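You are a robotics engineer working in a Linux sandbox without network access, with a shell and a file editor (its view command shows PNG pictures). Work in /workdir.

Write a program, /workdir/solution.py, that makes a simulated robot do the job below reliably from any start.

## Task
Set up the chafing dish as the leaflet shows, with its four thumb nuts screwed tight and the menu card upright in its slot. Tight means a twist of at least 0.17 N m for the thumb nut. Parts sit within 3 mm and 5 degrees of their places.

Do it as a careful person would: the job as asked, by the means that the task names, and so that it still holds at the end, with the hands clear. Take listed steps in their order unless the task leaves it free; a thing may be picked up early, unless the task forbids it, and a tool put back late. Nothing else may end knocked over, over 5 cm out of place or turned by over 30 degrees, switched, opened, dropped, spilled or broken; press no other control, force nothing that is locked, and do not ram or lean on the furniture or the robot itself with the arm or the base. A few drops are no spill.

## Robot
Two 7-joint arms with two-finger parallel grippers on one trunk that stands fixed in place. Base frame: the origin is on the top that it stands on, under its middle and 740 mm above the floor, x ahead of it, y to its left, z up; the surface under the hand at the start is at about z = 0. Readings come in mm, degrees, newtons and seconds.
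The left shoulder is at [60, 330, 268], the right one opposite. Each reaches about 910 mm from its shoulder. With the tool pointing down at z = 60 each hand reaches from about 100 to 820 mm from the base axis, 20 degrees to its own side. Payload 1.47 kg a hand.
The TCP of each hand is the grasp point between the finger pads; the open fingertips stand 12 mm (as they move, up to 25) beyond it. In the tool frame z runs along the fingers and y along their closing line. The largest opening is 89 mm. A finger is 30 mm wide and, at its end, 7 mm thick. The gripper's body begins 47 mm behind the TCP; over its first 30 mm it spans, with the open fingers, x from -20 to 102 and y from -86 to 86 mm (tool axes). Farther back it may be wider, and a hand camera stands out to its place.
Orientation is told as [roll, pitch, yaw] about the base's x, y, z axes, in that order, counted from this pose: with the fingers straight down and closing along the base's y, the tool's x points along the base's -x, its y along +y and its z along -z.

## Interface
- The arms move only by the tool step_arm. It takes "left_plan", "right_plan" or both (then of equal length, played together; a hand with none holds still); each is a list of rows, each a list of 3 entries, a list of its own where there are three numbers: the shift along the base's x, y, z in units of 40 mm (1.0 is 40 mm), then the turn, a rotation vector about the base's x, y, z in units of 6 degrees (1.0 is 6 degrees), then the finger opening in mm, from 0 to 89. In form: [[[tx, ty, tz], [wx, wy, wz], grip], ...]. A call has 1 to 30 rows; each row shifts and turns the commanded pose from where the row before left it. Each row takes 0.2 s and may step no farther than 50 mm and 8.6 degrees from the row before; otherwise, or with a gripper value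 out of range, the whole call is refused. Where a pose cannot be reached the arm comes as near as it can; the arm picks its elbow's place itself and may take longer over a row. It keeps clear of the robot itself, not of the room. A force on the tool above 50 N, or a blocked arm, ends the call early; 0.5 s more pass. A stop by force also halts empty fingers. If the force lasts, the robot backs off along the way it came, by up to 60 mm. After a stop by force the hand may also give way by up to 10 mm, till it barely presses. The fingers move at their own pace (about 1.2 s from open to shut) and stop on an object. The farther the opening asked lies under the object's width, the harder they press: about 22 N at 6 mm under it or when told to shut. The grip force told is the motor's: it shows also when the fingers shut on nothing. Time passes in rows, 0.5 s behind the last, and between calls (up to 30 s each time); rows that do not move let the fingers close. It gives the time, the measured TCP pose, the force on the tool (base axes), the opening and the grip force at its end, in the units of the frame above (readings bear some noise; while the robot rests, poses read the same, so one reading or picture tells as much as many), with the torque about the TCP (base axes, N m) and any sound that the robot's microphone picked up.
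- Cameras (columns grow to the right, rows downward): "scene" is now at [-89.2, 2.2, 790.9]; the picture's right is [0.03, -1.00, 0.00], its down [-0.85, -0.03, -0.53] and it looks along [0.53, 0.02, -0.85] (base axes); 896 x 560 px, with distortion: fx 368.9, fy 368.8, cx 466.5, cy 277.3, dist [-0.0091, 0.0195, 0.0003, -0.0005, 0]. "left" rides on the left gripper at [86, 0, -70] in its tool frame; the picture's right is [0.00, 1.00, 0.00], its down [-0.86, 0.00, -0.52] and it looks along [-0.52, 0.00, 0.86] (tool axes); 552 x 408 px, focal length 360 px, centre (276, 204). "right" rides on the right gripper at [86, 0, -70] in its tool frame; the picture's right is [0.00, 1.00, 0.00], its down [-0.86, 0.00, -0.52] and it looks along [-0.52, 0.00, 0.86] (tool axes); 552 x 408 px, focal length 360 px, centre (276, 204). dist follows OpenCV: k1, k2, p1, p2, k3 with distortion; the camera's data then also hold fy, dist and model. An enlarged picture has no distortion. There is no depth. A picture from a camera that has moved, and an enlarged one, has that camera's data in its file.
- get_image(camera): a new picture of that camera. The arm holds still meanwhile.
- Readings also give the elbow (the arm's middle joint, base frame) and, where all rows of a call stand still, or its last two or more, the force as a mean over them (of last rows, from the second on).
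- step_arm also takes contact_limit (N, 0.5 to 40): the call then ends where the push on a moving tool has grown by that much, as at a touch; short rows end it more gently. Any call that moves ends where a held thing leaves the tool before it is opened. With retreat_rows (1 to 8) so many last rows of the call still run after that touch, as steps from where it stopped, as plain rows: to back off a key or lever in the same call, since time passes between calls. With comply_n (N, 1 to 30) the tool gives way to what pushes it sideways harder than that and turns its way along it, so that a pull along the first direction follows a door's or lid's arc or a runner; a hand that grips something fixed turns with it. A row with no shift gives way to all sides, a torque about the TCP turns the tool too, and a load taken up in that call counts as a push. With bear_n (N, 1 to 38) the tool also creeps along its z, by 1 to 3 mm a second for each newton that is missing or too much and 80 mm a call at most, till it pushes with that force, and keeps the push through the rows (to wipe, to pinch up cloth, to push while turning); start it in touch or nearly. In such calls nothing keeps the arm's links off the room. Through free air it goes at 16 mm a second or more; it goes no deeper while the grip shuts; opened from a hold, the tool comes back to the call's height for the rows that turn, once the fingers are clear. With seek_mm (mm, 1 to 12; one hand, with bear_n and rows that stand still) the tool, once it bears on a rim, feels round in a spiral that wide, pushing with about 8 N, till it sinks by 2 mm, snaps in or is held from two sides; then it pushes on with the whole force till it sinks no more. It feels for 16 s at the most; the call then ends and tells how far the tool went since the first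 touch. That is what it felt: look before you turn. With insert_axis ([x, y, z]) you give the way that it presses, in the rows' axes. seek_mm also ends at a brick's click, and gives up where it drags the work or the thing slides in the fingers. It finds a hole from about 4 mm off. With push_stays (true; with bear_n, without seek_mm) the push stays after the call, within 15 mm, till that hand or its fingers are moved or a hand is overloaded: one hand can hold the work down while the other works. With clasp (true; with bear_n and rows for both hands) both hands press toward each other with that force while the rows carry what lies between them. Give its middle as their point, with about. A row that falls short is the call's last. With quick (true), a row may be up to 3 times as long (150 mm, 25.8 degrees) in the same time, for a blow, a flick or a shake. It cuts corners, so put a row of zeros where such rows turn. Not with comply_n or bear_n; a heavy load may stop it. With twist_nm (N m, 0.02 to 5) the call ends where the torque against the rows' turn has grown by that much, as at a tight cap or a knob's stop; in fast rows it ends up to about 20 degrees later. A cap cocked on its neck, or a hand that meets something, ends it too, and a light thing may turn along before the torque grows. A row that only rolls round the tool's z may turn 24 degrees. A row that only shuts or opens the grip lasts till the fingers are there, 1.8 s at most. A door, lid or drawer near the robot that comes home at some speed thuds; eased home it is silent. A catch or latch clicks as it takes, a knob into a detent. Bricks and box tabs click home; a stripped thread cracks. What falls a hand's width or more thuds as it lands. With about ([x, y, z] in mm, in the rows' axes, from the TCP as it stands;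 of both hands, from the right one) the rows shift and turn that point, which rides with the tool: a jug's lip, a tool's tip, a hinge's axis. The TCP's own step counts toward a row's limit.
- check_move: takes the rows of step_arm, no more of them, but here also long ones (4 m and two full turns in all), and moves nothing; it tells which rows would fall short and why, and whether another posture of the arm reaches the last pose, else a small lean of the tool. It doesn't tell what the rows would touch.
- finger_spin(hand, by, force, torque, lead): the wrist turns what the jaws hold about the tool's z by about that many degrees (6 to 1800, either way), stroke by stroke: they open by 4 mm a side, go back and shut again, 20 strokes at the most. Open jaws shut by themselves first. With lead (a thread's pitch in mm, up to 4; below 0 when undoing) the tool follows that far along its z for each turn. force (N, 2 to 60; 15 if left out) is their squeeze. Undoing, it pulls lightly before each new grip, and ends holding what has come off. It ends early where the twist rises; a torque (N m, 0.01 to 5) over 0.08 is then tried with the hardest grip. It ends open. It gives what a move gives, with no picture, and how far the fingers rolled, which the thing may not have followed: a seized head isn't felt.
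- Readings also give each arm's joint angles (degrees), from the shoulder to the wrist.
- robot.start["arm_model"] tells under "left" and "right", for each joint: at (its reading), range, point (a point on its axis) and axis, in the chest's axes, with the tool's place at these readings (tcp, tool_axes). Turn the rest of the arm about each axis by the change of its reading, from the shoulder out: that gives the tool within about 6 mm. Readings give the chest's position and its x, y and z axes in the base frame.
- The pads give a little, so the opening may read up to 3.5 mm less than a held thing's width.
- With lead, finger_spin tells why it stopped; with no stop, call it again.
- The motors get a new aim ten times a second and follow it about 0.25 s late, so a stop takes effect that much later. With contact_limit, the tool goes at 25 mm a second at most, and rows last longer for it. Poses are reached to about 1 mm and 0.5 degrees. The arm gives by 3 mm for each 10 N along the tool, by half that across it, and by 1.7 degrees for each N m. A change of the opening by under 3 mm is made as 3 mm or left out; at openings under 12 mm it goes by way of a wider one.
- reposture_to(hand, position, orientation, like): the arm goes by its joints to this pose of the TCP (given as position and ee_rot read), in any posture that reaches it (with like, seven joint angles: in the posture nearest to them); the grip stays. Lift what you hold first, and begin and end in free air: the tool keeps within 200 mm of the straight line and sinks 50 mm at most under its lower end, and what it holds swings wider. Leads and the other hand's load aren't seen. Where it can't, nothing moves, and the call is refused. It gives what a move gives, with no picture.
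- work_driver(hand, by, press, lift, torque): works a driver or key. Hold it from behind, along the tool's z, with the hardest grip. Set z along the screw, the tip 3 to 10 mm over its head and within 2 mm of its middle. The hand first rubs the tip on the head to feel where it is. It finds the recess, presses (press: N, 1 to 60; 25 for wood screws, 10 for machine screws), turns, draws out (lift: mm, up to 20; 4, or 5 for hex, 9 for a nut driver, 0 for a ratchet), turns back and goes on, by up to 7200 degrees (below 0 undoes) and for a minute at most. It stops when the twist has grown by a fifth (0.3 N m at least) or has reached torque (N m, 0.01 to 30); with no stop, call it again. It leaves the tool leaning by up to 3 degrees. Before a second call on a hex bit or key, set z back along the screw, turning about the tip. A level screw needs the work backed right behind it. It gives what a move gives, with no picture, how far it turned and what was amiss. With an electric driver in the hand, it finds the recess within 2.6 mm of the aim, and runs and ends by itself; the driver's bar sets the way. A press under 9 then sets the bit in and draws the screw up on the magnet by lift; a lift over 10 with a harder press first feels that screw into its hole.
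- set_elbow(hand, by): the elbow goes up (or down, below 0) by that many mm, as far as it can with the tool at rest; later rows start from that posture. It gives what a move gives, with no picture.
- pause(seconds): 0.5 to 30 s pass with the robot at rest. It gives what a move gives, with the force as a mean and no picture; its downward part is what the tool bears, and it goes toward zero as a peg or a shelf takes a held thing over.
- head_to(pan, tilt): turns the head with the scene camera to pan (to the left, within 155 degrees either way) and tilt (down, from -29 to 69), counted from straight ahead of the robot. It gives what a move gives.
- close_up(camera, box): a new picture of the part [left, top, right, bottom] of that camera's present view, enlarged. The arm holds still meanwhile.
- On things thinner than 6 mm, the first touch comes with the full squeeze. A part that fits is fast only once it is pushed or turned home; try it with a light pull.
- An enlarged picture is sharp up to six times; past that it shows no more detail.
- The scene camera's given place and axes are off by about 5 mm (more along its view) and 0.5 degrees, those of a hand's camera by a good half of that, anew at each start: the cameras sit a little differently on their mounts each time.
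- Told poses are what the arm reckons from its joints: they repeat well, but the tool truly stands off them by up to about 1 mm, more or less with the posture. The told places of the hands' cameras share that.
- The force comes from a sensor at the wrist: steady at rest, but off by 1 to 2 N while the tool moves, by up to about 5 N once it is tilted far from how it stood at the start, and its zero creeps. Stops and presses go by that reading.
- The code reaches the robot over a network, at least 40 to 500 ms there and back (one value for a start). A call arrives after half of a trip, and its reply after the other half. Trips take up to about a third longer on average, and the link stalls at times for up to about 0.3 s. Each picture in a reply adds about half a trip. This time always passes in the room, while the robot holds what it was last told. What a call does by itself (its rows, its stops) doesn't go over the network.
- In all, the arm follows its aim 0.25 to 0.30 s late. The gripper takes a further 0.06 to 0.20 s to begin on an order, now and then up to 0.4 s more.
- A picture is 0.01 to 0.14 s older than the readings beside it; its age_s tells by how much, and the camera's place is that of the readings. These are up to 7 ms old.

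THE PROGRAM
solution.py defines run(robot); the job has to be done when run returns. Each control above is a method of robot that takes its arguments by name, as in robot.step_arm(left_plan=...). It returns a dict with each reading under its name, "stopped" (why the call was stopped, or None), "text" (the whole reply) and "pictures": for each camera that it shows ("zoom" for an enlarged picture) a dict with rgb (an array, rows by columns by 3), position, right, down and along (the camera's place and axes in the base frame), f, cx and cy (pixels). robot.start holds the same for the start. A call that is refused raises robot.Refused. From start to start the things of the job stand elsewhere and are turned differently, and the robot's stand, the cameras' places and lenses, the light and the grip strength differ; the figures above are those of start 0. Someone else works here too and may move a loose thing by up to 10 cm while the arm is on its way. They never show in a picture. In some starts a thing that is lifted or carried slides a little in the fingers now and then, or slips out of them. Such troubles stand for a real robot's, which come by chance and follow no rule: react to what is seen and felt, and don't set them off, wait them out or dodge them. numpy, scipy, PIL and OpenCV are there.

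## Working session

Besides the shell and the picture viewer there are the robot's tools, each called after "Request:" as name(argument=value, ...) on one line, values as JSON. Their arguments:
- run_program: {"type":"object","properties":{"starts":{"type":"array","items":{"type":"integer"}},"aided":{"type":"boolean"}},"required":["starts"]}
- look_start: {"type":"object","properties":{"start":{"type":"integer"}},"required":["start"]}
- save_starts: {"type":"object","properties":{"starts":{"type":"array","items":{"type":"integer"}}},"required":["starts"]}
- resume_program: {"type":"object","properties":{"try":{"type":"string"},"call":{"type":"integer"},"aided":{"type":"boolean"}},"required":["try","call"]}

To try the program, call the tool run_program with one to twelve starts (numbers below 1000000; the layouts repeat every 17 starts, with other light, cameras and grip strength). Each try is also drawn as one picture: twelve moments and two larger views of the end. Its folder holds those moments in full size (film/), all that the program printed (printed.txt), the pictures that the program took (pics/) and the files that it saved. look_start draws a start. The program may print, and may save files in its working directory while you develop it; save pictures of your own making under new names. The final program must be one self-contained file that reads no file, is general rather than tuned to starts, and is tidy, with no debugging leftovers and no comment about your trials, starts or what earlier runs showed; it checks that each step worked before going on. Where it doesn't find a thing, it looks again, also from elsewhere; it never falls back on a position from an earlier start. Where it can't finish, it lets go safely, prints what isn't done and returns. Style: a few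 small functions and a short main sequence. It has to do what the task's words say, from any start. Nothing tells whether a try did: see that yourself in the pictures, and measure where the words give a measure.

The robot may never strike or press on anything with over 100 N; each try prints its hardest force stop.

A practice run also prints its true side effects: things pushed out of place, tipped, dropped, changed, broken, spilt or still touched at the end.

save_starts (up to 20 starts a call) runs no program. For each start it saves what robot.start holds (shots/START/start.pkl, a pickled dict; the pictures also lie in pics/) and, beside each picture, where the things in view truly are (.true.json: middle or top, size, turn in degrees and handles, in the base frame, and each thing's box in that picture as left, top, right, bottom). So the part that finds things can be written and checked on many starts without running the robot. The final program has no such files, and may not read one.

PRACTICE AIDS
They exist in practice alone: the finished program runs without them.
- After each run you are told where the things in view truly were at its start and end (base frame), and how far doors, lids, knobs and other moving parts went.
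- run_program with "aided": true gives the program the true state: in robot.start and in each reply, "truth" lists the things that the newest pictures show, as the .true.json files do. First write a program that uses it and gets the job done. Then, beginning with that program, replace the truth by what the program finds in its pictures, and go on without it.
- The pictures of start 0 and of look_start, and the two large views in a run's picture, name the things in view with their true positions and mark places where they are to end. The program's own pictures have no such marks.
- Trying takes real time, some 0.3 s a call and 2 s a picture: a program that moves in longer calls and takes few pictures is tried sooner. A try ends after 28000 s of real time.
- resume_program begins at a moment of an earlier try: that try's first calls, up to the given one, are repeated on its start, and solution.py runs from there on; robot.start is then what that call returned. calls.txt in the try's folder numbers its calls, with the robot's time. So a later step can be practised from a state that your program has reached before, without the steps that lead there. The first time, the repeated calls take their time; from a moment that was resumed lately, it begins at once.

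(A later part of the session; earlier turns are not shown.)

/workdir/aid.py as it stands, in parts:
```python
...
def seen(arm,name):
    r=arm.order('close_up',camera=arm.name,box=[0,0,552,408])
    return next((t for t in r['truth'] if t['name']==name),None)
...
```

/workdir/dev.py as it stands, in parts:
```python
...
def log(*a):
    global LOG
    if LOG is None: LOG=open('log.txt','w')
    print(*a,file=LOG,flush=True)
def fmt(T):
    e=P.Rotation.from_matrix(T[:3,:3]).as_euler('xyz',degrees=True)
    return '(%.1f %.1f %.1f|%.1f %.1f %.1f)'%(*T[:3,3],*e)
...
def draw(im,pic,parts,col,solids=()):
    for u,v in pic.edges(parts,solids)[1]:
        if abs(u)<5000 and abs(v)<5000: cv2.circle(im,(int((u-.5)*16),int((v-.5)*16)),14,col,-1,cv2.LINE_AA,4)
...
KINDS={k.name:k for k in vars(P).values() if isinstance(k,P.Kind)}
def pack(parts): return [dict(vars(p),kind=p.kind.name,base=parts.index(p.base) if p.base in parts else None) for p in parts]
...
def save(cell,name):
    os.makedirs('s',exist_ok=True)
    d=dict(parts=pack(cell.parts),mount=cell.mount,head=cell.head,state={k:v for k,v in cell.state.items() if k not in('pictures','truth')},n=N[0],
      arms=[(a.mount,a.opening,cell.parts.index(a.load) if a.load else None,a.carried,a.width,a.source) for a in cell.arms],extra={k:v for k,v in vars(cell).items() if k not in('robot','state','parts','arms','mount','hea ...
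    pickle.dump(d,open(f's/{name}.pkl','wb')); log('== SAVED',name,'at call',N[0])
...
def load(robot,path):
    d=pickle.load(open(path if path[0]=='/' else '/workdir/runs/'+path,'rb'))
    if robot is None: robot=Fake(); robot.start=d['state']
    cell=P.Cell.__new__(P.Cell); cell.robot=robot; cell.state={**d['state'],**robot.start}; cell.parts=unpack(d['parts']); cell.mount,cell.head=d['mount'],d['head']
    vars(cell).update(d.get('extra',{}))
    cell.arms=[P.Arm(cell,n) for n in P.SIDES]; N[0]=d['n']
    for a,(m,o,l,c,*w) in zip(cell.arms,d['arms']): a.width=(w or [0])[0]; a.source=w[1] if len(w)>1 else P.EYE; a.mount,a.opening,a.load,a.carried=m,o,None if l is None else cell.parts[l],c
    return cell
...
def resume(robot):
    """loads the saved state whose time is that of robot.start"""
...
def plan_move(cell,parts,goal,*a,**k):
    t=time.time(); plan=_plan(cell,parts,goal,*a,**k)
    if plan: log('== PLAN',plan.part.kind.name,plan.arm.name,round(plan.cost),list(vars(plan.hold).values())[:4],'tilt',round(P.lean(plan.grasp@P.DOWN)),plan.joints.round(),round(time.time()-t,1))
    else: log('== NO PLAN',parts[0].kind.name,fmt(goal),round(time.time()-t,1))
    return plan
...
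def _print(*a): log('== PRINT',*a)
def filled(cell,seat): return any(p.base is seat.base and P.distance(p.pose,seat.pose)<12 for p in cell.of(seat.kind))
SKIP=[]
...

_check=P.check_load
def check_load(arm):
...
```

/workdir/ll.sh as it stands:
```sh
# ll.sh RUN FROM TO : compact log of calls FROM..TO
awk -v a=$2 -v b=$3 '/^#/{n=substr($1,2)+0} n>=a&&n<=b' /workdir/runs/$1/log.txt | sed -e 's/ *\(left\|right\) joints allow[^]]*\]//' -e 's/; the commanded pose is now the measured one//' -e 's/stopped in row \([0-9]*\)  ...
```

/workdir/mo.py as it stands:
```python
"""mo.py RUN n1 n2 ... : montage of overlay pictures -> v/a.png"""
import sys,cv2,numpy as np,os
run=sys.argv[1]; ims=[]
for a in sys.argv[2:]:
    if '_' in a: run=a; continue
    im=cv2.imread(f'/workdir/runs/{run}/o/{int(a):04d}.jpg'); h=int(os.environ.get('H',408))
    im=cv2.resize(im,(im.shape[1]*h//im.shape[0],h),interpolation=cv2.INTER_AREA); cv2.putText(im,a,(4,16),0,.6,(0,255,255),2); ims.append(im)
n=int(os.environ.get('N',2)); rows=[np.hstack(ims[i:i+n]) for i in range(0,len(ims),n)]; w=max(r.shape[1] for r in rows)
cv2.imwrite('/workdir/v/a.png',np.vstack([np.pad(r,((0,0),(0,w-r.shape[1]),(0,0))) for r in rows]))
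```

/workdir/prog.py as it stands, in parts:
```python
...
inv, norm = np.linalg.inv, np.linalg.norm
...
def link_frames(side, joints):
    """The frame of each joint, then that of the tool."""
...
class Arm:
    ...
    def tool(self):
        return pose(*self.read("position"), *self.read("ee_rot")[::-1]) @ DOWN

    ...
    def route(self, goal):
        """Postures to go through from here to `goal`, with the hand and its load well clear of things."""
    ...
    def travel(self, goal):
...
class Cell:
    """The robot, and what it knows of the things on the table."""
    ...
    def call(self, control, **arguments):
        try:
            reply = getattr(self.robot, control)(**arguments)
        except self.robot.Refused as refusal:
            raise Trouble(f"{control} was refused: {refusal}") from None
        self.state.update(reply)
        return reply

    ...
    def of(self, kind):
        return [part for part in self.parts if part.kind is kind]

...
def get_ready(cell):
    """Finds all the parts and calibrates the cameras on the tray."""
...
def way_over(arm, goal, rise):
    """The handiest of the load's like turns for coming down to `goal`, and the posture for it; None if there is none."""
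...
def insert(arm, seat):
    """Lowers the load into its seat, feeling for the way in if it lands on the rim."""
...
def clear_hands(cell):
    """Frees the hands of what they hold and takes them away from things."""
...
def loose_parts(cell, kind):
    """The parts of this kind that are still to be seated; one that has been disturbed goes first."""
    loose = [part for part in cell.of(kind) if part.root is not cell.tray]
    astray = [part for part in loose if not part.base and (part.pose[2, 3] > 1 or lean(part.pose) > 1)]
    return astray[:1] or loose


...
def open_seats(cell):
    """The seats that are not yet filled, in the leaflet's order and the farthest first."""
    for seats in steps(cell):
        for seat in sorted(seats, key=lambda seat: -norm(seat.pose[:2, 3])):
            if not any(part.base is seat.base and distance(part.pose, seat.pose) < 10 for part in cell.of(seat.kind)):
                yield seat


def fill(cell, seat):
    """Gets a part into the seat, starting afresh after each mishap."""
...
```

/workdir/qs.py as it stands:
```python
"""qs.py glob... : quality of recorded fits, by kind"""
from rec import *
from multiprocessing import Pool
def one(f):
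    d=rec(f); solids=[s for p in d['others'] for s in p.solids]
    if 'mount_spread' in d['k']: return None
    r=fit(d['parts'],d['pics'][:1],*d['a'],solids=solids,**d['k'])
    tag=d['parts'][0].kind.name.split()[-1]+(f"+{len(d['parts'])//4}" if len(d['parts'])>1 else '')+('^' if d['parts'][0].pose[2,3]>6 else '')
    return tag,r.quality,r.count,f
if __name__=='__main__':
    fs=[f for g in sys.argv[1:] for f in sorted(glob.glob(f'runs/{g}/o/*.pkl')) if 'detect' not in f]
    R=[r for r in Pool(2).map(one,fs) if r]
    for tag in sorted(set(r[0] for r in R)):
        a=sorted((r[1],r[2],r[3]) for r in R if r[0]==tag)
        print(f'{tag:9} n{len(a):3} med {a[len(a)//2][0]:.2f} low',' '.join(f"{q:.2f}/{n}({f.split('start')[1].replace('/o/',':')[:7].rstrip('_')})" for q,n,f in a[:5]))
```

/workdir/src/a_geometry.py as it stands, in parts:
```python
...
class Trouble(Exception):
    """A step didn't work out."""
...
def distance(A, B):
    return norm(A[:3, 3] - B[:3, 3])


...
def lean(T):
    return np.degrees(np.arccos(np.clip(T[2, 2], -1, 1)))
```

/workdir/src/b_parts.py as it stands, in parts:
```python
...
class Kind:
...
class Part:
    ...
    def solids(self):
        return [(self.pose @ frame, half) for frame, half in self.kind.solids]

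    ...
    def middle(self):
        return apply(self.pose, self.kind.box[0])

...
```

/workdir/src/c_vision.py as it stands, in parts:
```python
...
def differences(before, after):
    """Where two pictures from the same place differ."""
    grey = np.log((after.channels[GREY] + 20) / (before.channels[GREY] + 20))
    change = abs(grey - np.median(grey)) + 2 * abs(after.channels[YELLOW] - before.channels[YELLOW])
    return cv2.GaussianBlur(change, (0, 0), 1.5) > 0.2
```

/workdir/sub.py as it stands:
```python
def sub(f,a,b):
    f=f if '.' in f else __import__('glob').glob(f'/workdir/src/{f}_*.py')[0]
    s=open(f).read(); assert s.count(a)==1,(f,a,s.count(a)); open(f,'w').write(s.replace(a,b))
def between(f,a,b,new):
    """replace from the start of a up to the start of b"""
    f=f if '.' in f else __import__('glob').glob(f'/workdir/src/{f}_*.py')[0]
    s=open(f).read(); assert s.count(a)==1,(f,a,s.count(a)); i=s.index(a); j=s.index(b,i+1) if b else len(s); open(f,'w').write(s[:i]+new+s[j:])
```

```bash
cd /workdir && python - <<'E'
from sub import *
f='dev.py'
sub(f,",a.carried,a.width,a.source)",",a.carried,a.width)")
sub(f,"a.source=w[1] if len(w)>1 else P.EYE; ","")
sub(f,"list(vars(plan.hold).values())[:4],'tilt',round(P.lean(plan.grasp@P.DOWN))","fmt(plan.hold.grasp@P.DOWN)")
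between(f,"def filled(","_check=P.check_load",'''SKIP=[]; DROP={}; RNG=[None]
def short(kind): return kind.name.split()[-1]
def job(cell,until=None):
    RNG[0]=np.random.default_rng(int(abs(sum(cell.state['left_joint angles']))*1000+time.time())%99999); skipped=[]; last=None
    while True:
        seat=next((s for s in P.open_seats(cell) if short(s.kind) not in SKIP and not any(k is s.kind and P.distance(T,s.pose)<9 for k,T in skipped)),None)
        if not seat or seat.kind is until: break
        if seat.kind is not last: P.clear_hands(cell); save(cell,short(seat.kind)); last=seat.kind
        try: P.fill(cell,seat); log('== DONE',seat.kind.name,'call',N[0],'t',cell.state['time'])
        except P.Trouble as e:
            log('== FAILED',e); print('FAILED',e); save(cell,'failed')
            if not DROP or short(seat.kind) not in('can','nut','lid','card'): break
            P.clear_hands(cell); skipped.append((seat.kind,seat.pose))
            bad=[p for p in cell.of(seat.kind) if p.lost] or P.loose_parts(cell,seat.kind)[:1]
            for p in bad:
                p.lost=False; p.kind=P.Kind('junk',p.kind.size,0,p.kind.edges,p.kind.solids,p.kind.hulls); KINDS['junk']=p.kind
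    P.clear_hands(cell)
def full(until=None):
    @guard
    def run(robot):
        P.print=_print; SAVE[0]='all'; cell=P.Cell(robot); P.get_ready(cell); job(cell,until)
    return run
def resumed(until=None):
    @guard
    def run(robot):
        P.print=_print; SAVE[0]='all'; job(resume(robot),until)
    return run

_carry=P.carry; DROPPED=[]
def carry(arm,goal,rise):
    """lets go of the load somewhere on its way, to practise recovery"""
    part=arm.load
    if part not in DROPPED and P.distance(part.pose,goal)>120:
        DROPPED.append(part)
        if RNG[0].random()<DROP.get(short(part.kind),0):
            path=[arm.joints]+arm.route(P.way_over(arm,goal,rise)[1])
            dense=np.vstack([np.linspace(a,b,int(abs(a-b)[:6].max()/1.5)+2) for a,b in zip(path,path[1:])]); i=RNG[0].integers(len(dense))
            if i>2: arm.travel(dense[i])
            d=(P.link_frames(arm.side,dense[min(i+5,len(dense)-1)])[7]-arm.tool)[:3,3]/4/40
            arm.cell.call('step_arm',**{arm.name+'_plan':[[d.tolist(),[0,0,0],min(89,arm.width+14)]]*4})
            arm.cell.call('step_arm',**{arm.name+'_plan':[[[0,0,0],[0,0,0],0]]}); part.pose=arm.tool@arm.carried
            log('== INJECT',part.kind.name,fmt(part.pose)); raise P.Trouble('injected drop')
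    return _carry(arm,goal,rise)
P.carry=carry
def truths(kind,pics):
    return sorted({(tuple(a['centre']),a['yaw'],a['tilt']) for p in pics for a in p.truth if a.get('name','').endswith(kind.name)})
_any=P.search_anyhow; PICS=[None]
def search_anyhow(kind,pictures,point,*a):
    PICS[0]=pictures; return _any(kind,pictures,point,*a)
P.search_anyhow=search_anyhow
_make=P.make_out
def make_out(cell,part,point):
    t=time.time(); r=_make(cell,part,point); pics=PICS[0]; seen=r and P.Part(part.kind,r[1])
    log('== MAKE',part.kind.name,point.round(),len(pics)-1,*([f'q{r[0]:.2f}',seen.middle.round(1),f'lean{P.lean(r[1]):.0f}'] if r else ['NONE']),'truth',min(truths(part.kind,pics),key=lambda a:P.norm(a[0]-(seen.middle if r else point)),default=None),f'{time.time()-t:.0f}s')
    pickle.dump(dict(parts=pack([part]),others=pack([p for p in cell.parts if p is not part]),pics=[p.args for p in pics],a=(point,),truth=truths(part.kind,pics)),open(f'o/{pics[0].n:04d}_make.pkl','wb'))
    for pic in pics:
        if r: draw(pic.im,pic,[seen],(0,0,255),cell.solids(but=[part]))
        cv2.imwrite(f'o/{pic.n:04d}.jpg',pic.im)
    return r
P.make_out=make_out
_places=P.changed_places
def changed_places(cell,part,picture):
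    r=_places(cell,part,picture); log('== PLACES',part.kind.name,'lost' if part.lost else 'doubted',part.middle.round(),[p.round().astype(int).tolist() for p in r],'truth',[t for t in truths(part.kind,[picture]) if not any(P.norm(p.middle-t[0])<9 for p in cell.of(part.kind) if p is not part)])
    im=picture.im.copy(); im[P.differences(cell.before,picture),2]=255; os.makedirs('o',exist_ok=True); cv2.imwrite(f'o/{picture.n:04d}.jpg',im)
    pickle.dump(dict(parts=pack([part]),others=pack([p for p in cell.parts if p is not part]),pics=[cell.before.args,picture.args]),open(f'o/{picture.n:04d}_diff.pkl','wb'))
    return r
P.changed_places=changed_places

''')
E
sed -i "s/if 'detect' not in f\]/if not any(w in f for w in('detect','make','diff'))]/" qs.py
cat > solution.py <<'E'
import sys; sys.path.insert(0,'/workdir')
import dev
dev.DROP.update(can=1,leg=.6)
run=dev.full(dev.P.FRAME)
E
cat > ev.sh <<'E'
# ev.sh GLOB [pattern]: the events of runs
for d in /workdir/runs/$1; do echo "-- $(basename $d)"; awk '/^#/{n=substr($1,2)} /^==/{sub(/^== /,""); print n, $0} /^Traceback/{t=1} t{print}' $d/log.txt | grep -Ev "${X:-SAVED}" | grep -E "${2:-.}" | sed -e 's/Trying again: //' -e 's/  */ /g' -e 's/\.0\b//g' -e 's/, / /g'| cut -c1-${W:-200}; done
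E
```

```text
(no output)
```

Request:
run_program(starts=[6,7,13,10], aided=true)

```text
start 6: the program ran to its end; ended at 593 s after 297 calls; force stops 0; side effects: none; picture: runs/024_start6/film.png
truly, at the start (base frame, mm): burner tray middle [539.0, -94.0, 17.0], turned 133.0 degrees; square leg middle [750.0, -101.0, 66.0], turned 126.0 degrees; square leg middle [720.0, -60.0, 66.0], turned 126.0 degrees; square leg middle [691.0, -20.0, 66.0], turned 126.0 degrees; square leg middle [661.0, 20.0, 66.0], turned 126.0 degrees; fuel can middle [421.0, 266.0, 21.0], turned 160.0 degrees; fuel can middle [350.0, 326.0, 21.0], turned 116.0 degrees; pan frame middle [870.0, -260.0, 6.0], turned 133.0 degrees; water pan middle [695.0, -374.0, 35.0], turned 136.0 degrees; food dish middle [291.0, 8.0, 32.0], turned -141.0 degrees; dish lid middle [384.0, 120.0, 16.0], turned -141.0 degrees; food dish middle [122.0, 78.0, 32.0], turned -135.0 degrees; dish lid middle [224.0, 260.0, 16.0], turned -156.0 degrees; menu card middle [605.0, 97.0, 33.0], turned 126.0 degrees; thumb nut middle [547.0, 185.0, 10.0], turned 153.0 degrees; thumb nut middle [511.0, 230.0, 10.0], turned 117.0 degrees
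truly, at the end (base frame, mm): burner tray middle [539.0, -94.0, 17.0], turned 133.0 degrees; square leg middle [750.0, -101.0, 66.0], turned 126.0 degrees; square leg middle [720.0, -60.0, 66.0], turned 126.0 degrees; square leg middle [668.0, -160.0, 73.0], turned 134.0 degrees; square leg middle [610.0, -271.0, 69.0], turned -44.0 degrees; fuel can middle [568.0, -142.0, 33.0], turned 154.0 degrees; fuel can middle [493.0, -61.0, 33.0], turned 61.0 degrees; pan frame middle [870.0, -260.0, 6.0], turned 133.0 degrees; water pan middle [695.0, -374.0, 35.0], turned 136.0 degrees; food dish middle [291.0, 8.0, 32.0], turned -141.0 degrees; dish lid middle [384.0, 120.0, 16.0], turned -141.0 degrees; food dish middle [122.0, 78.0, 32.0], turned -135.0 degrees; dish lid middle [224.0, 260.0, 16.0], turned -156.0 degrees; menu card middle [605.0, 97.0, 33.0], turned 126.0 degrees; thumb nut middle [547.0, 185.0, 10.0], turned 153.0 degrees; thumb nut middle [511.0, 230.0, 10.0], turned 117.0 degrees
FAILED the leg couldn't be seated

start 7: the program ran to its end; ended at 455 s after 265 calls; force stops 0; side effects: none; picture: runs/024_start7/film.png
truly, at the start (base frame, mm): burner tray middle [531.0, -95.0, 17.0], turned 136.0 degrees; square leg middle [772.0, -41.0, 66.0], turned 135.0 degrees; square leg middle [737.0, -5.0, 66.0], turned 135.0 degrees; square leg middle [702.0, 30.0, 66.0], turned 135.0 degrees; square leg middle [667.0, 66.0, 66.0], turned 135.0 degrees; fuel can middle [403.0, 254.0, 21.0], turned 138.0 degrees; fuel can middle [341.0, 304.0, 21.0], turned 129.0 degrees; pan frame middle [874.0, -317.0, 6.0], turned 137.0 degrees; water pan middle [697.0, -437.0, 35.0], turned 133.0 degrees; food dish middle [284.0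, 10.0, 32.0], turned -138.0 degrees; dish lid middle [392.0, 113.0, 16.0], turned -133.0 degrees; food dish middle [114.0, 79.0, 32.0], turned -138.0 degrees; dish lid middle [231.0, 222.0, 16.0], turned -144.0 degrees; menu card middle [600.0, 133.0, 33.0], turned 135.0 degrees; thumb nut middle [538.0, 104.0, 10.0], turned 156.0 degrees; thumb nut middle [536.0, 198.0, 10.0], turned 154.0 degrees
truly, at the end (base frame, mm): burner tray middle [531.0, -95.0, 17.0], turned 136.0 degrees; square leg middle [664.0, -154.0, 73.0], turned 136.0 degrees; square leg middle [717.0, -83.0, 24.0], turned 141.0 degrees; square leg middle [702.0, 30.0, 66.0], turned 135.0 degrees; square leg middle [667.0, 66.0, 66.0], turned 135.0 degrees; fuel can middle [562.0, -142.0, 32.0], turned 67.0 degrees; fuel can middle [484.0, -66.0, 33.0], turned 13.0 degrees; pan frame middle [874.0, -317.0, 6.0], turned 137.0 degrees; water pan middle [697.0, -437.0, 35.0], turned 133.0 degrees; food dish middle [284.0, 10.0, 32.0], turned -138.0 degrees; dish lid middle [392.0, 113.0, 16.0], turned -133.0 degrees; food dish middle [114.0, 79.0, 32.0], turned -138.0 degrees; dish lid middle [231.0, 222.0, 16.0], turned -144.0 degrees; menu card middle [600.0, 133.0, 33.0], turned 135.0 degrees; thumb nut middle [538.0, 104.0, 10.0], turned 156.0 degrees; thumb nut middle [536.0, 198.0, 10.0], turned 154.0 degrees
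FAILED the leg couldn't be seated

start 13: the program ran to its end; ended at 503 s after 327 calls; force stops 0; side effects: none; picture: runs/024_start13/film.png
truly, at the start (base frame, mm): burner tray middle [551.0, 93.0, 17.0], turned 84.0 degrees; square leg middle [711.0, -41.0, 66.0], turned 89.0 degrees; square leg middle [713.0, 9.0, 66.0], turned 89.0 degrees; square leg middle [714.0, 59.0, 66.0], turned 89.0 degrees; square leg middle [715.0, 109.0, 66.0], turned 89.0 degrees; fuel can middle [733.0, 433.0, 21.0], turned 87.0 degrees; fuel can middle [727.0, 565.0, 21.0], turned 87.0 degrees; pan frame middle [675.0, -245.0, 6.0], turned 90.0 degrees; water pan middle [467.0, -260.0, 35.0], turned 93.0 degrees; food dish middle [458.0, 351.0, 32.0], turned -175.0 degrees; dish lid middle [597.0, 359.0, 16.0], turned -171.0 degrees; food dish middle [353.0, 524.0, 32.0], turned 157.0 degrees; dish lid middle [605.0, 551.0, 16.0], turned -166.0 degrees; menu card middle [718.0, 204.0, 33.0], turned 89.0 degrees; thumb nut middle [756.0, 310.0, 10.0], turned 96.0 degrees; thumb nut middle [769.0, 371.0, 10.0], turned 101.0 degrees
truly, at the end (base frame, mm): burner tray middle [551.0, 93.0, 17.0], turned 84.0 degrees; square leg middle [712.0, -41.0, 66.0], turned 88.0 degrees; square leg middle [713.0, 9.0, 66.0], turned 88.0 degrees; square leg middle [690.0, 120.0, 8.0], turned 180.0 degrees; square leg middle [676.0, -246.0, 61.0], turned -91.0 degrees; fuel can middle [546.0, 149.0, 32.0], turned 117.0 degrees; fuel can middle [535.0, 38.0, 33.0], turned -1.0 degrees; pan frame middle [675.0, -245.0, 6.0], turned 90.0 degrees; water pan middle [467.0, -260.0, 35.0], turned 93.0 degrees; food dish middle [458.0, 351.0, 32.0], turned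 -175.0 degrees; dish lid middle [597.0, 359.0, 16.0], turned -171.0 degrees; food dish middle [353.0, 524.0, 32.0], turned 157.0 degrees; dish lid middle [605.0, 551.0, 16.0], turned -166.0 degrees; menu card middle [719.0, 204.0, 33.0], turned 88.0 degrees; thumb nut middle [756.0, 310.0, 10.0], turned 96.0 degrees; thumb nut middle [769.0, 371.0, 10.0], turned 101.0 degrees
FAILED the leg couldn't be seated

start 10: the program ran to its end; ended at 336 s after 211 calls; force stops 0; side effects: none; picture: runs/024_start10/film.png
truly, at the start (base frame, mm): burner tray middle [573.0, -90.0, 17.0], turned 135.0 degrees; square leg middle [788.0, -50.0, 66.0], turned 142.0 degrees; square leg middle [749.0, -19.0, 66.0], turned 142.0 degrees; square leg middle [710.0, 12.0, 66.0], turned 142.0 degrees; square leg middle [671.0, 43.0, 66.0], turned 142.0 degrees; fuel can middle [432.0, 260.0, 21.0], turned 133.0 degrees; fuel can middle [358.0, 349.0, 21.0], turned 140.0 degrees; pan frame middle [903.0, -290.0, 6.0], turned 136.0 degrees; water pan middle [723.0, -409.0, 35.0], turned 135.0 degrees; food dish middle [298.0, -7.0, 32.0], turned -129.0 degrees; dish lid middle [406.0, 105.0, 16.0], turned -143.0 degrees; food dish middle [151.0, 120.0, 32.0], turned -151.0 degrees; dish lid middle [285.0, 237.0, 16.0], turned -141.0 degrees; menu card middle [596.0, 102.0, 33.0], turned 142.0 degrees; thumb nut middle [529.0, 200.0, 10.0], turned 146.0 degrees; thumb nut middle [487.0, 226.0, 10.0], turned 138.0 degrees
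truly, at the end (base frame, mm): burner tray middle [573.0, -91.0, 17.0], turned 134.0 degrees; square leg middle [789.0, -51.0, 66.0], turned 141.0 degrees; square leg middle [617.0, -239.0, 73.0], turned 134.0 degrees; square leg middle [703.0, -155.0, 73.0], turned 134.0 degrees; square leg middle [692.0, 53.0, 63.0], turned 138.0 degrees; fuel can middle [604.0, -138.0, 32.0], turned -43.0 degrees; fuel can middle [527.0, -58.0, 32.0], turned -54.0 degrees; pan frame middle [903.0, -290.0, 6.0], turned 136.0 degrees; water pan middle [723.0, -409.0, 35.0], turned 135.0 degrees; food dish middle [298.0, -7.0, 32.0], turned -129.0 degrees; dish lid middle [406.0, 105.0, 16.0], turned -143.0 degrees; food dish middle [151.0, 120.0, 32.0], turned -151.0 degrees; dish lid middle [285.0, 237.0, 16.0], turned -141.0 degrees; menu card middle [598.0, 102.0, 33.0], turned 141.0 degrees; thumb nut middle [529.0, 200.0, 10.0], turned 146.0 degrees; thumb nut middle [487.0, 226.0, 10.0], turned 138.0 degrees
FAILED the leg couldn't be seated
```

```bash
cd /workdir && W=175 X="SAVED|INJECT|injected" sh ev.sh '024*' | awk '{k=$0; sub(/^[0-9]* /,"",k); if(k!=p)print; p=k}' | cut -c1-175 | awk '/^--/{c=0} c++<42'
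```

```text
-- 024_start10
27 PLAN fuel can left 12 (0.3 1.3 40.9|-0 12 75) [ 5. -9. 0. 142. 15. 50. -111.] 2.2
43 PLACES fuel can lost [603. -39. 20.] [[558 63 10] [431 260 10] [906 -859 10] [854 920 10] [1021 959 10]] truth [((549 52 45) -58 133)]
51 MAKE fuel can [558. 63. 10.] 3 q0.84 [550. 51.4 46. ] lean46 truth ((549 52 45) -58 133) 16s
51 PLAN fuel can left 29 (-2.5 0 42.5|0 -24 0) [ 26. 45. 0. 62. 8. 95. -160.] 1.3
74 DONE fuel can call 74 t 145.3
76 PLAN fuel can left 5 (0 0 38.2|0 0 180) [ -4. -28. 0. 159. 0. 49. -4.] 0.1
91 PLACES fuel can lost [533. -17. 20.] [[612 76 10] [355 350 10] [907 -860 10] [853 919 10] [1009 961 10]] truth [((611 41 27) -17 160)]
99 MAKE fuel can [612. 76. 10.] 3 q0.69 [611.9 40.4 29. ] lean20 truth ((611 41 27) -17 160) 15s
99 PLACES menu card doubted [609. 93. 32.] [[612 76 10] [355 350 10] [853 919 10] [1009 961 10] [907 -860 10]] truth [((597 103 33) 141 0)]
107 MAKE menu card [612. 76. 10.] 3 q0.64 [596.9 102.5 32. ] lean1 truth ((597 103 33) 141 0) 16s
107 PLAN fuel can left 10 (0.6 -1.1 40.9|-0 12 -60) [ 16. 38. 0. 80. 33. 66. -80.] 0.4
133 DONE fuel can call 133 t 228.8
136 PLAN leg right 28 (-0 -4.1 92.9|0 24 -90) [ 25. 40. 0. 73. 14. 46. -35.] 0.7
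163 DONE leg call 163 t 276.2
165 PLAN leg left 31 (-4.1 0 92.9|0 24 180) [ 25. 48. 0. 59. 7. 49. -17.] 0.6
188 DONE leg call 188 t 308.1
190 PLAN leg left 39 (-5.9 0 93|0 36 180) [ 26. 53. 0. 56. 13. 35. -20.] 0.8
200 PRINT the leg is not where it should be
205 PLACES leg lost [798. -57. 65.] [[1011 963 10]] truth [((692 53 63) 138 26) ((789 -51 66) 141 0)]
206 MAKE leg [1011. 963. 10.] 1 q0.67 [943. 961.4 10.8] lean82 truth ((692 53 63) 138 26) 2s
206 NO PLAN leg (511.8 41.9 12|-0 0 134.3) 0.1
206 PRINT the leg lies where it can't be taken
207 NO PLAN leg (511.8 41.9 12|-0 0 134.3) 0.1
207 PRINT the leg lies where it can't be taken
208 NO PLAN leg (511.8 41.9 12|-0 0 134.3) 0.1
208 PRINT the leg lies where it can't be taken
209 NO PLAN leg (511.8 41.9 12|-0 0 134.3) 0.1
209 PRINT the leg lies where it can't be taken
210 NO PLAN leg (511.8 41.9 12|-0 0 134.3) 0.1
210 PRINT the leg lies where it can't be taken
211 NO PLAN leg (511.8 41.9 12|-0 0 134.3) 0.1
211 PRINT the leg lies where it can't be taken
211 FAILED the leg couldn't be seated
-- 024_start13
27 PLAN fuel can left 5 (0 0 38.2|0 0 -120) [-9. 50. 0. 58. 0. 72. 51.] 0.4
43 PLACES fuel can lost [602. 192. 20.] [[623 218 35] [701 419 10] [998 929 10]] truth [((682 267 28) 53 92)]
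51 MAKE fuel can [623. 218. 35.] 3 q0.61 [681.1 266.5 28.7] lean91 truth ((682 267 28) 53 92) 15s
51 PLAN fuel can left 34 (-3.5 -0.9 43|0 -36 15) [ -10. 28. 0. 109. 82. 49. -108.] 0.3
59 PRINT the left hand was stopped: stopped in row 3 (left hand): the force on the tool changed by as much as was asked; the commanded pose now lies on the row's line as far a
64 PLAN fuel can left 41 (-4.5 -1.2 42.4|0 -48 15) [ -8. 28. 0. 105. 64. 46. -91.] 0.4
70 PRINT the left hand was stopped: stopped in row 3 (left hand): the force on the tool changed by as much as was asked; the commanded pose now lies on the row's line as far a
75 PLAN fuel can left 42 (-3.7 0 43|0 -36 0) [ -3. 21. 0. 119. 96. 36. -128.] 0.5
97 DONE fuel can call 97 t 173.4
99 PLAN fuel can left 11 (-1.3 0 40.9|0 12 180) [-21. 44. 0. 71. 5. 54. -23.] 0.5
114 PLACES fuel can lost [729. 453. 20.] [[742 575 10] [972 925 10]] truth [((734 566 21) 82 0)]
122 MAKE fuel can [742. 575. 10.] 3 q0.73 [734.9 565.5 21.7] lean3 truth ((734 566 21) 82 0) 14s
122 PLAN fuel can left 11 (0.3 -1.3 40.9|0 12 -75) [-20. 46. 0. 68. 4. 55. -20.] 0.4
149 DONE fuel can call 149 t 236.7
151 PLAN leg left 14 (0 0 89|0 0 180) [ 19. 54. 0. 41. -0. 85. 107.] 0.2
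167 PLACES leg lost [683. 157. 60.] [[715 149 10] [975 926 10]] truth [((644 167 20) -4 90)]
175 MAKE leg [715. 149. 10.] 3 q0.70 [644.5 167.9 20.1] lean90 truth ((644 167 20) -4 90) 15s
175 PLAN leg right 53 (-21.3 0 87.1|0 -45 0) [ 52. 53. 0. 64. -52. 56. 95.] 0.3
189 PRINT the burner tray is not where it should be
222 PRINT the leg can't be brought into its seat
232 PLACES leg lost [ 677. -246. 63.] [[682 -279 10] [585 -348 10] [659 164 10]] truth [((676 -246 61) -91 0)]
240 MAKE leg [ 682. -279. 10.] 3 q0.67 [ 676.5 -247. 61.4] lean0 truth ((676 -246 61) -91 0) 16s
240 PLAN leg left 18 (0 2.1 106.6|0 12 90) [24. 42. 0. 63. -5. 64. 24.] 0.4
256 PLACES leg lost [626. 211. 60.] [[747 155 10] [750 309 10] [729 365 20] [597 -300 10]] truth [((690 120 8) 180 90)]
264 MAKE leg [747. 155. 10.] 3 q0.77 [691.4 119.8 10.9] lean89 truth ((690 120 8) 180 90) 16s
264 PLACES thumb nut doubted [674. 118. 10.] [[747 155 10] [718 8 20] [750 309 10] [697 326 10] [729 365 20] [597 -300 10]] truth [((756 310 10) 96 0) ((769 371 10) 101 0)]
272 MAKE thumb nut [747. 155. 10.] 3 NONE truth ((756 310 10) 96 0) 17s
282 MAKE thumb nut [718. 8. 20.] 3 NONE truth ((756 310 10) 96 0) 22s
290 MAKE thumb nut [750. 309. 10.] 3 q0.69 [755.4 310.7 5.2] lean169 truth ((756 310 10) 96 0) 15s
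290 PLACES thumb nut doubted [671. 61. 10.] [[718 8 20] [747 155 10] [750 309 10] [697 326 10] [729 365 20] [597 -300 10]] truth [((769 371 10) 101 0)]
300 MAKE thumb nut [718. 8. 20.] 3 NONE truth ((756 310 10) 96 0) 21s
308 MAKE thumb nut [747. 155. 10.] 3 NONE truth ((756 310 10) 96 0) 18s
316 MAKE thumb nut [750. 309. 10.] 3 NONE truth ((756 310 10) 96 0) 16s
324 MAKE thumb nut [697. 326. 10.] 3 q0.62 [697.4 326.6 4.4] lean173 truth ((756 310 10) 96 0) 16s
324 NO PLAN leg (616.5 223.4 12|0 0 83.8) 0.1
324 PRINT the leg lies where it can't be taken
325 NO PLAN leg (616.5 223.4 12|0 0 83.8) 0.1
325 PRINT the leg lies where it can't be taken
326 NO PLAN leg (616.5 223.4 12|0 0 83.8) 0.1
326 PRINT the leg lies where it can't be taken
327 NO PLAN leg (616.5 223.4 12|0 0 83.8) 0.1
-- 024_start6
27 PLAN fuel can left 9 (0 0 38.2|0 0 -150) [ 10. -12. 0. 146. -0. 46. 40.] 0.7
41 PLACES fuel can lost [461. 232. 20.] [[412 270 10] [861 921 10] [1042 966 10]] truth [((399 260 21) 158 0)]
49 MAKE fuel can [412. 270. 10.] 3 q0.76 [398.4 259.8 23. ] lean1 truth ((399 260 21) 158 0) 18s
49 PLAN fuel can left 10 (0 0 38.2|0 0 90) [ 12. -16. 0. 150. 0. 47. 88.] 2
70 DONE fuel can call 70 t 163
72 PLAN fuel can left 4 (0 0 38.2|0 0 -150) [ 0. -29. 0. 160. -0. 49. 30.] 0.3
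87 PLACES fuel can lost [491. -61. 20.] [[510 -61 10] [347 329 10] [975 944 10]] truth [((493 -62 41) 8 21)]
95 MAKE fuel can [510. -61. 10.] 3 q0.82 [492.1 -61.6 41. ] lean20 truth ((493 -62 41) 8 21) 19s
95 PLAN fuel can right 1 (0 0 38.2|0 0 0) [ 24. 8. 0. 122. 26. 44. -61.] 0.2
119 DONE fuel can call 119 t 253.2
121 PLAN leg left 23 (4.1 0 92.9|0 24 0) [ 26. 36. 0. 79. 16. 45. -37.] 1.1
148 DONE leg call 148 t 301.6
150 PLAN leg right 21 (0 2.1 91.6|0 12 90) [30. 38. 0. 72. 1. 58. -7.] 1
166 PLACES leg lost [ 606. -183. 60.] [[644 -68 10] [724 23 10]] truth [((595 -72 20) -113 90)]
174 MAKE leg [644. -68. 10.] 3 q0.82 [594. -71.7 20.4] lean90 truth ((595 -72 20) -113 90) 19s
174 PLAN leg right 54 (-21.3 0 87.1|0 -45 0) [ 31. 13. 0. 125. -85. 25. 111.] 0.4
186 PRINT reposture_to was refused: it found no way there; nothing moved
203 PRINT the leg can't be brought into its seat
210 PLACES leg lost [ 638. -101. 41.] [[629 -79 10] [703 -111 10]] truth [((638 -101 20) -176 90)]
218 MAKE leg [629. -79. 10.] 3 q0.85 [ 638.1 -100.1 19.8] lean89 truth ((638 -101 20) -176 90) 17s
218 PLAN leg right 68 (-22.2 0 68|0 -53 0) [ 25. 20. 0. 115. -57. 24. 84.] 0.2
231 PRINT reposture_to was refused: it found no way there; nothing moved
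246 PRINT the burner tray is not where it should be
255 PRINT the leg can't be brought into its seat
270 PRINT the burner tray can't be found
297 FAILED the leg couldn't be seated
-- 024_start7
27 PLAN fuel can left 9 (0 0 38.2|0 0 90) [ 12. -16. 0. 149. 0. 47. -78.] 0.7
42 PLACES fuel can lost [576. -70. 20.] [[570 -78 10] [387 246 10] [996 934 10]] truth [((556 -74 41) 112 90)]
50 MAKE fuel can [570. -78. 10.] 3 q0.65 [556.7 -73.2 38.6] lean90 truth ((556 -74 41) 112 90) 15s
50 NO PLAN fuel can (563.2 -140.3 12|0 0 136.6) 0.4
50 NO PLAN fuel can (401.7 255.2 -0|-0 0 -0) 0.1
50 NO PLAN fuel can (874.7 -316.3 0|0 0 137.4) 0.1
50 NO PLAN fuel can (381.7 255.2 27.6|-175.6 90 -175.6) 0.1
50 NO PLAN fuel can (889.4 -329.8 27.6|168.4 90 -54.2) 0.1
50 PLAN fuel can left 46 (-4.4 0 -0.4|180 -45 180) [ 53. 30. 0. 99. -58. 53. -68.] 0.1
50 PLAN fuel can left 31 (-2.4 -0.7 42.5|0 -24 15) [ -8. 37. 0. 97. 29. 107. -141.] 0.3
60 PRINT the fuel can is not where it should be
65 PLACES fuel can lost [566. -69. 39.] [[591 -77 10] [970 931 10]] truth [((559 -80 41) 113 90)]
73 MAKE fuel can [591. -77. 10.] 3 q0.75 [559.5 -79. 39.1] lean90 truth ((559 -80 41) 113 90) 14s
73 NO PLAN fuel can (563.2 -140.3 12|0 0 136.6) 0.3
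73 NO PLAN fuel can (401.7 255.2 -0|-0 0 -0) 0.1
73 NO PLAN fuel can (874.7 -316.3 0|0 0 137.4) 0.1
73 NO PLAN fuel can (381.7 255.2 27.6|-175.6 90 -175.6) 0.1
73 NO PLAN fuel can (889.4 -329.8 27.6|168.4 90 -54.2) 0.1
73 PLAN fuel can left 50 (-5 0 0.2|180 -53 180) [ 51. 31. 0. 95. -46. 53. -77.] 0.1
73 PLAN fuel can left 31 (-2.4 -0.7 42.5|0 -24 15) [ -8. 37. 0. 97. 29. 107. -141.] 0.3
81 PRINT the fuel can is not where it should be
86 PLACES fuel can lost [564. -76. 39.] [[922 -871 10] [1021 959 10]] truth [((559 -80 41) 114 90)]
87 MAKE fuel can [ 922. -871. 10.] 1 q0.51 [ 850.7 -826.2 28.7] lean148 truth ((559 -80 41) 114 90) 2s
88 MAKE fuel can [1021. 959. 10.] 1 q0.48 [953.6 885.4 29.7] lean48 truth ((341 304 21) 129 0) 2s
96 MAKE fuel can [564. -76. 39.] 3 q0.70 [560.2 -78.4 38.6] lean90 truth ((559 -80 41) 114 90) 14s
96 NO PLAN fuel can (563.2 -140.3 12|0 0 136.6) 0.4
96 NO PLAN fuel can (401.7 255.2 -0|-0 0 -0) 0.1
96 NO PLAN fuel can (874.7 -316.3 0|0 0 137.4) 0.1
96 NO PLAN fuel can (381.7 255.2 27.6|-175.6 90 -175.6) 0.1
96 NO PLAN fuel can (889.4 -329.8 27.6|168.4 90 -54.2) 0.1
96 PLAN fuel can left 51 (-5 0 0.2|180 53 0) [ 51. 32. 0. 95. -47. 53. 104.] 0.1
96 PLAN fuel can left 31 (-2.4 -0.7 42.5|0 -24 15) [ -8. 37. 0. 97. 29. 107. -141.] 0.3
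112 PLACES fuel can lost [413. 244. 29.] [[398 228 10] [569 -80 10] [1009 955 10]] truth [((414 241 29) 136 90)]
120 MAKE fuel can [398. 228. 10.] 3 q0.78 [414.2 242.1 28.5] lean90 truth ((414 241 29) 136 90) 15s
120 PLAN fuel can left 27 (-2.4 -0.7 42.5|0 -24 15) [ -7. 39. 0. 94. 31. 108. -139.] 0.3
147 DONE fuel can call 147 t 268.3
149 PLAN fuel can left 4 (0 0 38.2|0 0 135) [ 5. -32. 0. 161. 0. 50. -40.] 0.4
164 PLACES fuel can lost [479. 90. 20.] [[465 151 10] [324 295 10] [970 931 10]] truth [((458 142 27) 67 15)]
172 MAKE fuel can [465. 151. 10.] 3 q0.72 [458.1 141.5 27.5] lean14 truth ((458 142 27) 67 15) 18s
172 PLAN fuel can left 1 (0 0 38.2|0 0 165) [ 19. 7. 0. 123. 15. 57. 81.] 0.4
194 DONE fuel can call 194 t 340.9
```

```bash
cd /workdir && W=200 sh ll.sh 024_start10 190 205 | grep -v "pic \(left\|right\)$" | cut -c1-200; echo; W=200 sh ll.sh 024_start13 176 196 | grep -v "pic \(left\|right\)$"; N=3 H=300 python mo.py 024_start10 193 195 200 024_start13 182 189 264
```

```text
#190 pic scene
== PLAN leg left 39 (-5.9 0.0 93.0|0.0 36.0 180.0) [ 26. 53. 0. 56. 13. 35. -20.] 0.8
#191 rep left [26 53 0 56 13 35 -20]  -> t315.0 [788.3 -44.7 199.8] [-0.1 35.8 141.4] F [-0.3 0.4 0.4] gap 49.9 0.1
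#192 l=1x[0 0 0 0 0 0] g70  -> t317.0 [788.3 -45.6 197.2] [-0.1 35.7 141.4] F [-0.3 0.5 0.2] gap 70.1 0.1
 fit leg 1 OK q0.41 n67 (793.8 -51.7 5.0|0.0 0.0 -69.6) d [ 1.23 -2.7 0. ] [ 0. 0. -31.09] err[ 4.8 -0.7 -0.5] yaw-30.6 tilt0
#194 l=11x[ 3.5 -0.6 -32.2 -0.3 -0.1 -31. ] g30  -> t320.0 [790.3 -45.8 168.7] [-0.1 36.3 113.3] F [-0.4 0.3 0.1] gap 30.0 0.0 left hand out of reach approached as far as the arm can: row 11 (row 11: 
 fit leg 1 OK q0.49 n67 (793.0 -49.5 5.0|-0.0 -0.0 -90.6) d [-0.84 2.12 -0. ] [ -0. 0. -21.01] err[ 4. 1.5 -0.5] yaw38.4 tilt0
#196 l=8x[ 2.7 2.1 -3.7 0.3 0.1 -23.9] g30  -> t322.3 [782.4 -41.3 165.8] [0.0 36.1 108.4] F [-0.2 0.3 0.3] gap 30.0 0.0
 fit leg 1 OK q0.42 n69 (797.8 -53.6 5.0|-0.0 -0.0 -96.4) d [ 4.85 -4.05 0. ] [-0. 0. -5.79] err[ 8.8 -2.6 -0.5] yaw32.6 tilt0
#198 l=9x[ 16.1 -6.5 -0.8 0.1 0. -24.8] g30  -> t324.8 [777.8 -37.7 163.3] [-0.5 35.7 104.9] F [-0.3 0.3 0.3] gap 30.0 0.1
 fit leg 1 OK q0.41 n67 (797.8 -57.1 5.0|0.0 -0.0 -59.3) d [-0.06 -3.53 -0. ] [-0. -0. 37.01] err[ 8.8 -6.1 -0.5] yaw-20.3 tilt0
#200 l=6x[ 17. -14.4 1.7 -0.4 0.3 15.5] g30  -> t326.9 [794.3 -52.4 165.7] [0.1 36.2 120.6] F [-0.4 0.3 0.1] gap 30.0 0.0
== PRINT Trying again: the leg is not where it should be
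#201 l=1x[0 0 0 0 0 0] g39  -> t327.9 [794.2 -52.5 165.4] [0.1 36.2 120.6] F [-0.3 0.4 0.1] gap 39.1 0.0
#202 l=4x[ 0. 0. 25. 0. 0. 0.] g39  -> t329.3 [794.0 -52.4 189.3] [0.1 36.1 120.6] F [-0.1 0.4 0.0] gap 39.1 0.1
#203 l=4x[ 0.1 0.1 75. 0. 0. 0. ] g50  -> t330.3 [792.8 -52.4 208.7] [0.1 36.3 120.6] F [-0.2 0.3 0.2] gap 49.9 0.0 left hand out of reach approached as far as the arm can: row 2 (row 2: the arm is st
#204 rep left [26 -16 -45 105 -11 85 0]  -> t332.8 [440.9 523.6 369.6] [0.1 1.6 -162.8] F [-0.4 -0.1 0.4] gap 49.9 0.2
#205 pic scene
== PLACES leg lost [798. -57. 65.] [[1011 963 10]] truth [((692.0 53.0 63.0) 138.0 26) ((789.0 -51.0 66.0) 141.0 0)]

#176 rep right [52 53 0 64 -52 56 95]  -> t280.6 [618.5 175.3 141.2] [0.4 45.4 164.8] F [-0.7 -1.1 -1.1] gap 88.8 0.0
#177 r=1x[0 0 0 0 0 0] g70  -> t282.0 [618.4 175.3 141.2] [0.3 45.4 164.8] F [-0.6 -1.5 -0.7] gap 70.0 0.0
 fit leg 1 OK q0.87 n65 (703.2 151.0 20.6|180.0 89.5 -15.0) d [ 0.4 -0.71 -0. ] [-0. -0. 0.45] err[ 0.8 -0.3 0.1] yaw-11.0 tilt90
#179 r=4x[ 0.6 -1.7 -74.4 0.2 -0.1 0.4] g30 contact_limit=10  -> t285.6 [618.9 173.6 66.1] [-0.3 45.7 164.8] F [-0.3 -1.3 -0.6] gap 30.0 0.0
 fit leg 1 OK q0.86 n60 (703.1 151.0 20.6|180.0 89.5 -15.4) d [-0.12 -0. 0. ] [-0. -0. -0.36] err[0.8 0.1 0.1] yaw-11.4 tilt90
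#181 r=2x[ 0.1 0.6 -24.9 -0.1 0.3 -0.4] g30 contact_limit=6  -> t287.4 [619.0 173.9 41.7] [-0.1 45.2 164.4] F [-0.2 -1.3 -0.1] gap 30.0 0.0
#182 r=1x[0 0 0 0 0 0] g0  -> t288.8 [619.1 173.8 41.8] [-0.1 45.2 164.4] F [0.2 -0.8 0.2] gap 15.8 25.5
 fit leg 1 OK q0.82 n57 (703.4 151.1 21.0|129.8 89.0 -65.6) d [0.27 0.04 0.4 ] [-0.83 0.02 0.01] err[1. 0.1 0.3] yaw26.4 tilt90
#184 r=3x[ 0. 0. 35. 0. 0. 0.] g0 contact_limit=30  -> t290.9 [619.3 173.7 76.7] [-0.1 45.1 164.4] F [-0.1 -0.9 -1.7] gap 15.8 25.8
#185 rep right [53 52 -4 64 -52 58 99]  -> t291.9 [629.9 157.0 162.5] [-2.7 48.3 157.7] F [-0.1 -1.5 -1.8] gap 15.8 25.9
#186 rep right [38 41 0 74 53 42 99]  -> t295.7 [602.6 208.0 216.4] [0.1 -47.1 85.1] F [1.8 0.8 -1.2] gap 15.8 25.7
#187 rep right [38 44 0 74 53 39 99]  -> t296.8 [611.6 203.2 180.7] [0.5 -45.7 82.4] F [1.5 0.8 -1.4] gap 15.8 26.1
 fit burner tray 1 FAIL q0.00 n0 (540.3 95.1 -0.0|-0.0 0.0 83.8) d [0. 0. 0.] [0. 0. 0.] err[ 0.3 0.9 -0. ] yaw-0.2 tilt0
#189 r=6x[0 0 0 0 0 0] g0  -> t298.6 [611.7 203.0 180.6] [0.5 -45.7 82.3] F [1.6 0.6 -1.3] gap 15.8 26.1
== PRINT Trying again: the burner tray is not where it should be
#190 r=2x[ 0. 0. 10. 0. 0. 0.] g0  -> t299.6 [612.1 202.6 190.8] [0.5 -45.7 82.4] F [1.8 0.6 -1.4] gap 15.8 26.2
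#192 pic scene
 detect burner tray [410. 670. -35. 225.] []
 detect burner tray [410. 670. -35. 225.] []
#193 rep right [38 44 0 74 53 39 99]  -> t302.4 [612.1 202.8 181.0] [0.6 -45.7 82.3] F [1.4 0.5 -1.2] gap 15.8 26.4
 fit burner tray 1 FAIL q0.00 n0 (540.3 95.1 -0.0|-0.0 0.0 83.8) d [0. 0. 0.] [0. 0. 0.] err[ 0.3 0.9 -0. ] yaw-0.2 tilt0
#195 r=6x[0 0 0 0 0 0] g0  -> t304.3 [612.1 202.9 181.2] [0.5 -45.7 82.3] F [1.4 0.6 -1.2] gap 15.8 26.4
== PRINT Trying again: the burner tray is not where it should be
#196 r=2x[ 0. 0. 10. 0. 0. 0.] g0  -> t305.3 [611.8 202.9 190.8] [0.5 -45.7 82.4] F [1.7 0.7 -1.3] gap 15.8 26.1[ WARN:0@0.021] global loadsave.cpp:275 findDecoder imread_('/workdir/runs/024_start10/o/0200.jpg'): can't open/read file: check file path/integrity
Traceback (most recent call last):
  File "/workdir/mo.py", line 7, in <module>
    im=cv2.resize(im,(im.shape[1]*h//im.shape[0],h),interpolation=cv2.INTER_AREA); cv2.putText(im,a,(4,16),0,.6,(0,255,255),2); ims.append(im)
                      ^^^^^^^^
AttributeError: 'NoneType' object has no attribute 'shape'
```

View /workdir/v/a.png

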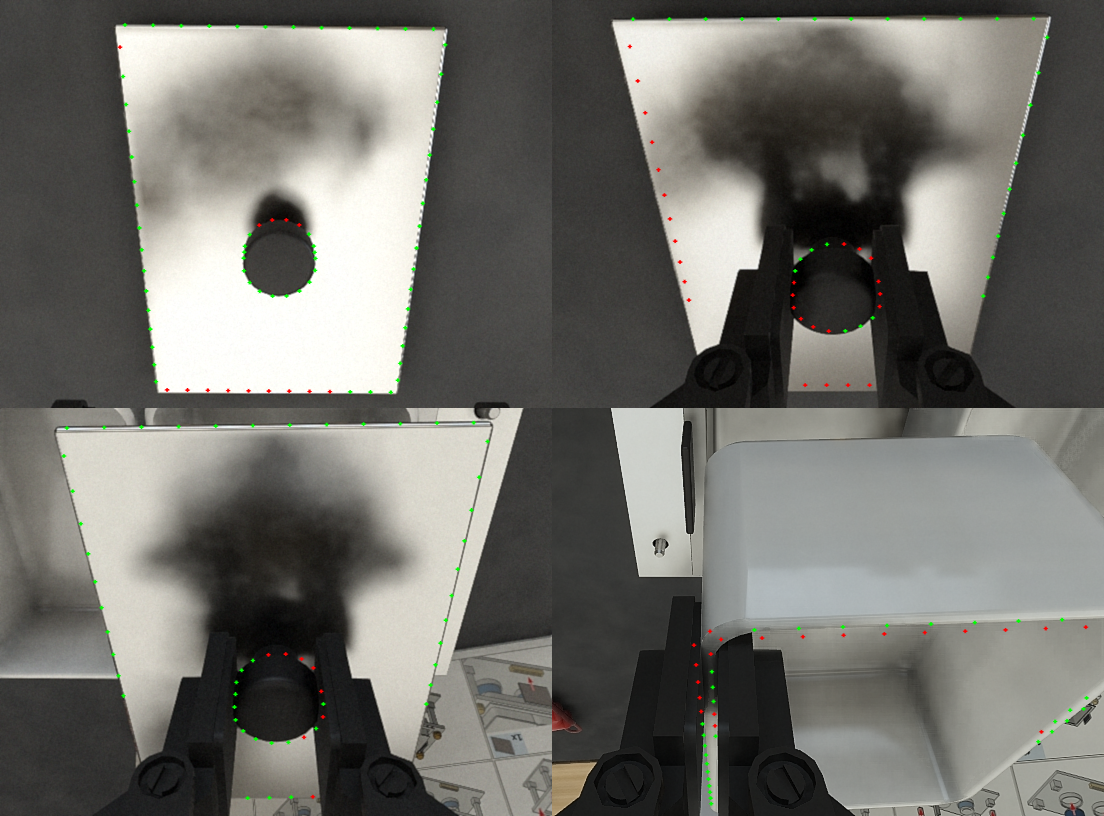

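```bash
cd /workdir && N=3 H=330 python mo.py 024_start10 193 195 205 024_start13 188 256 194
```

```text
(no output)
```

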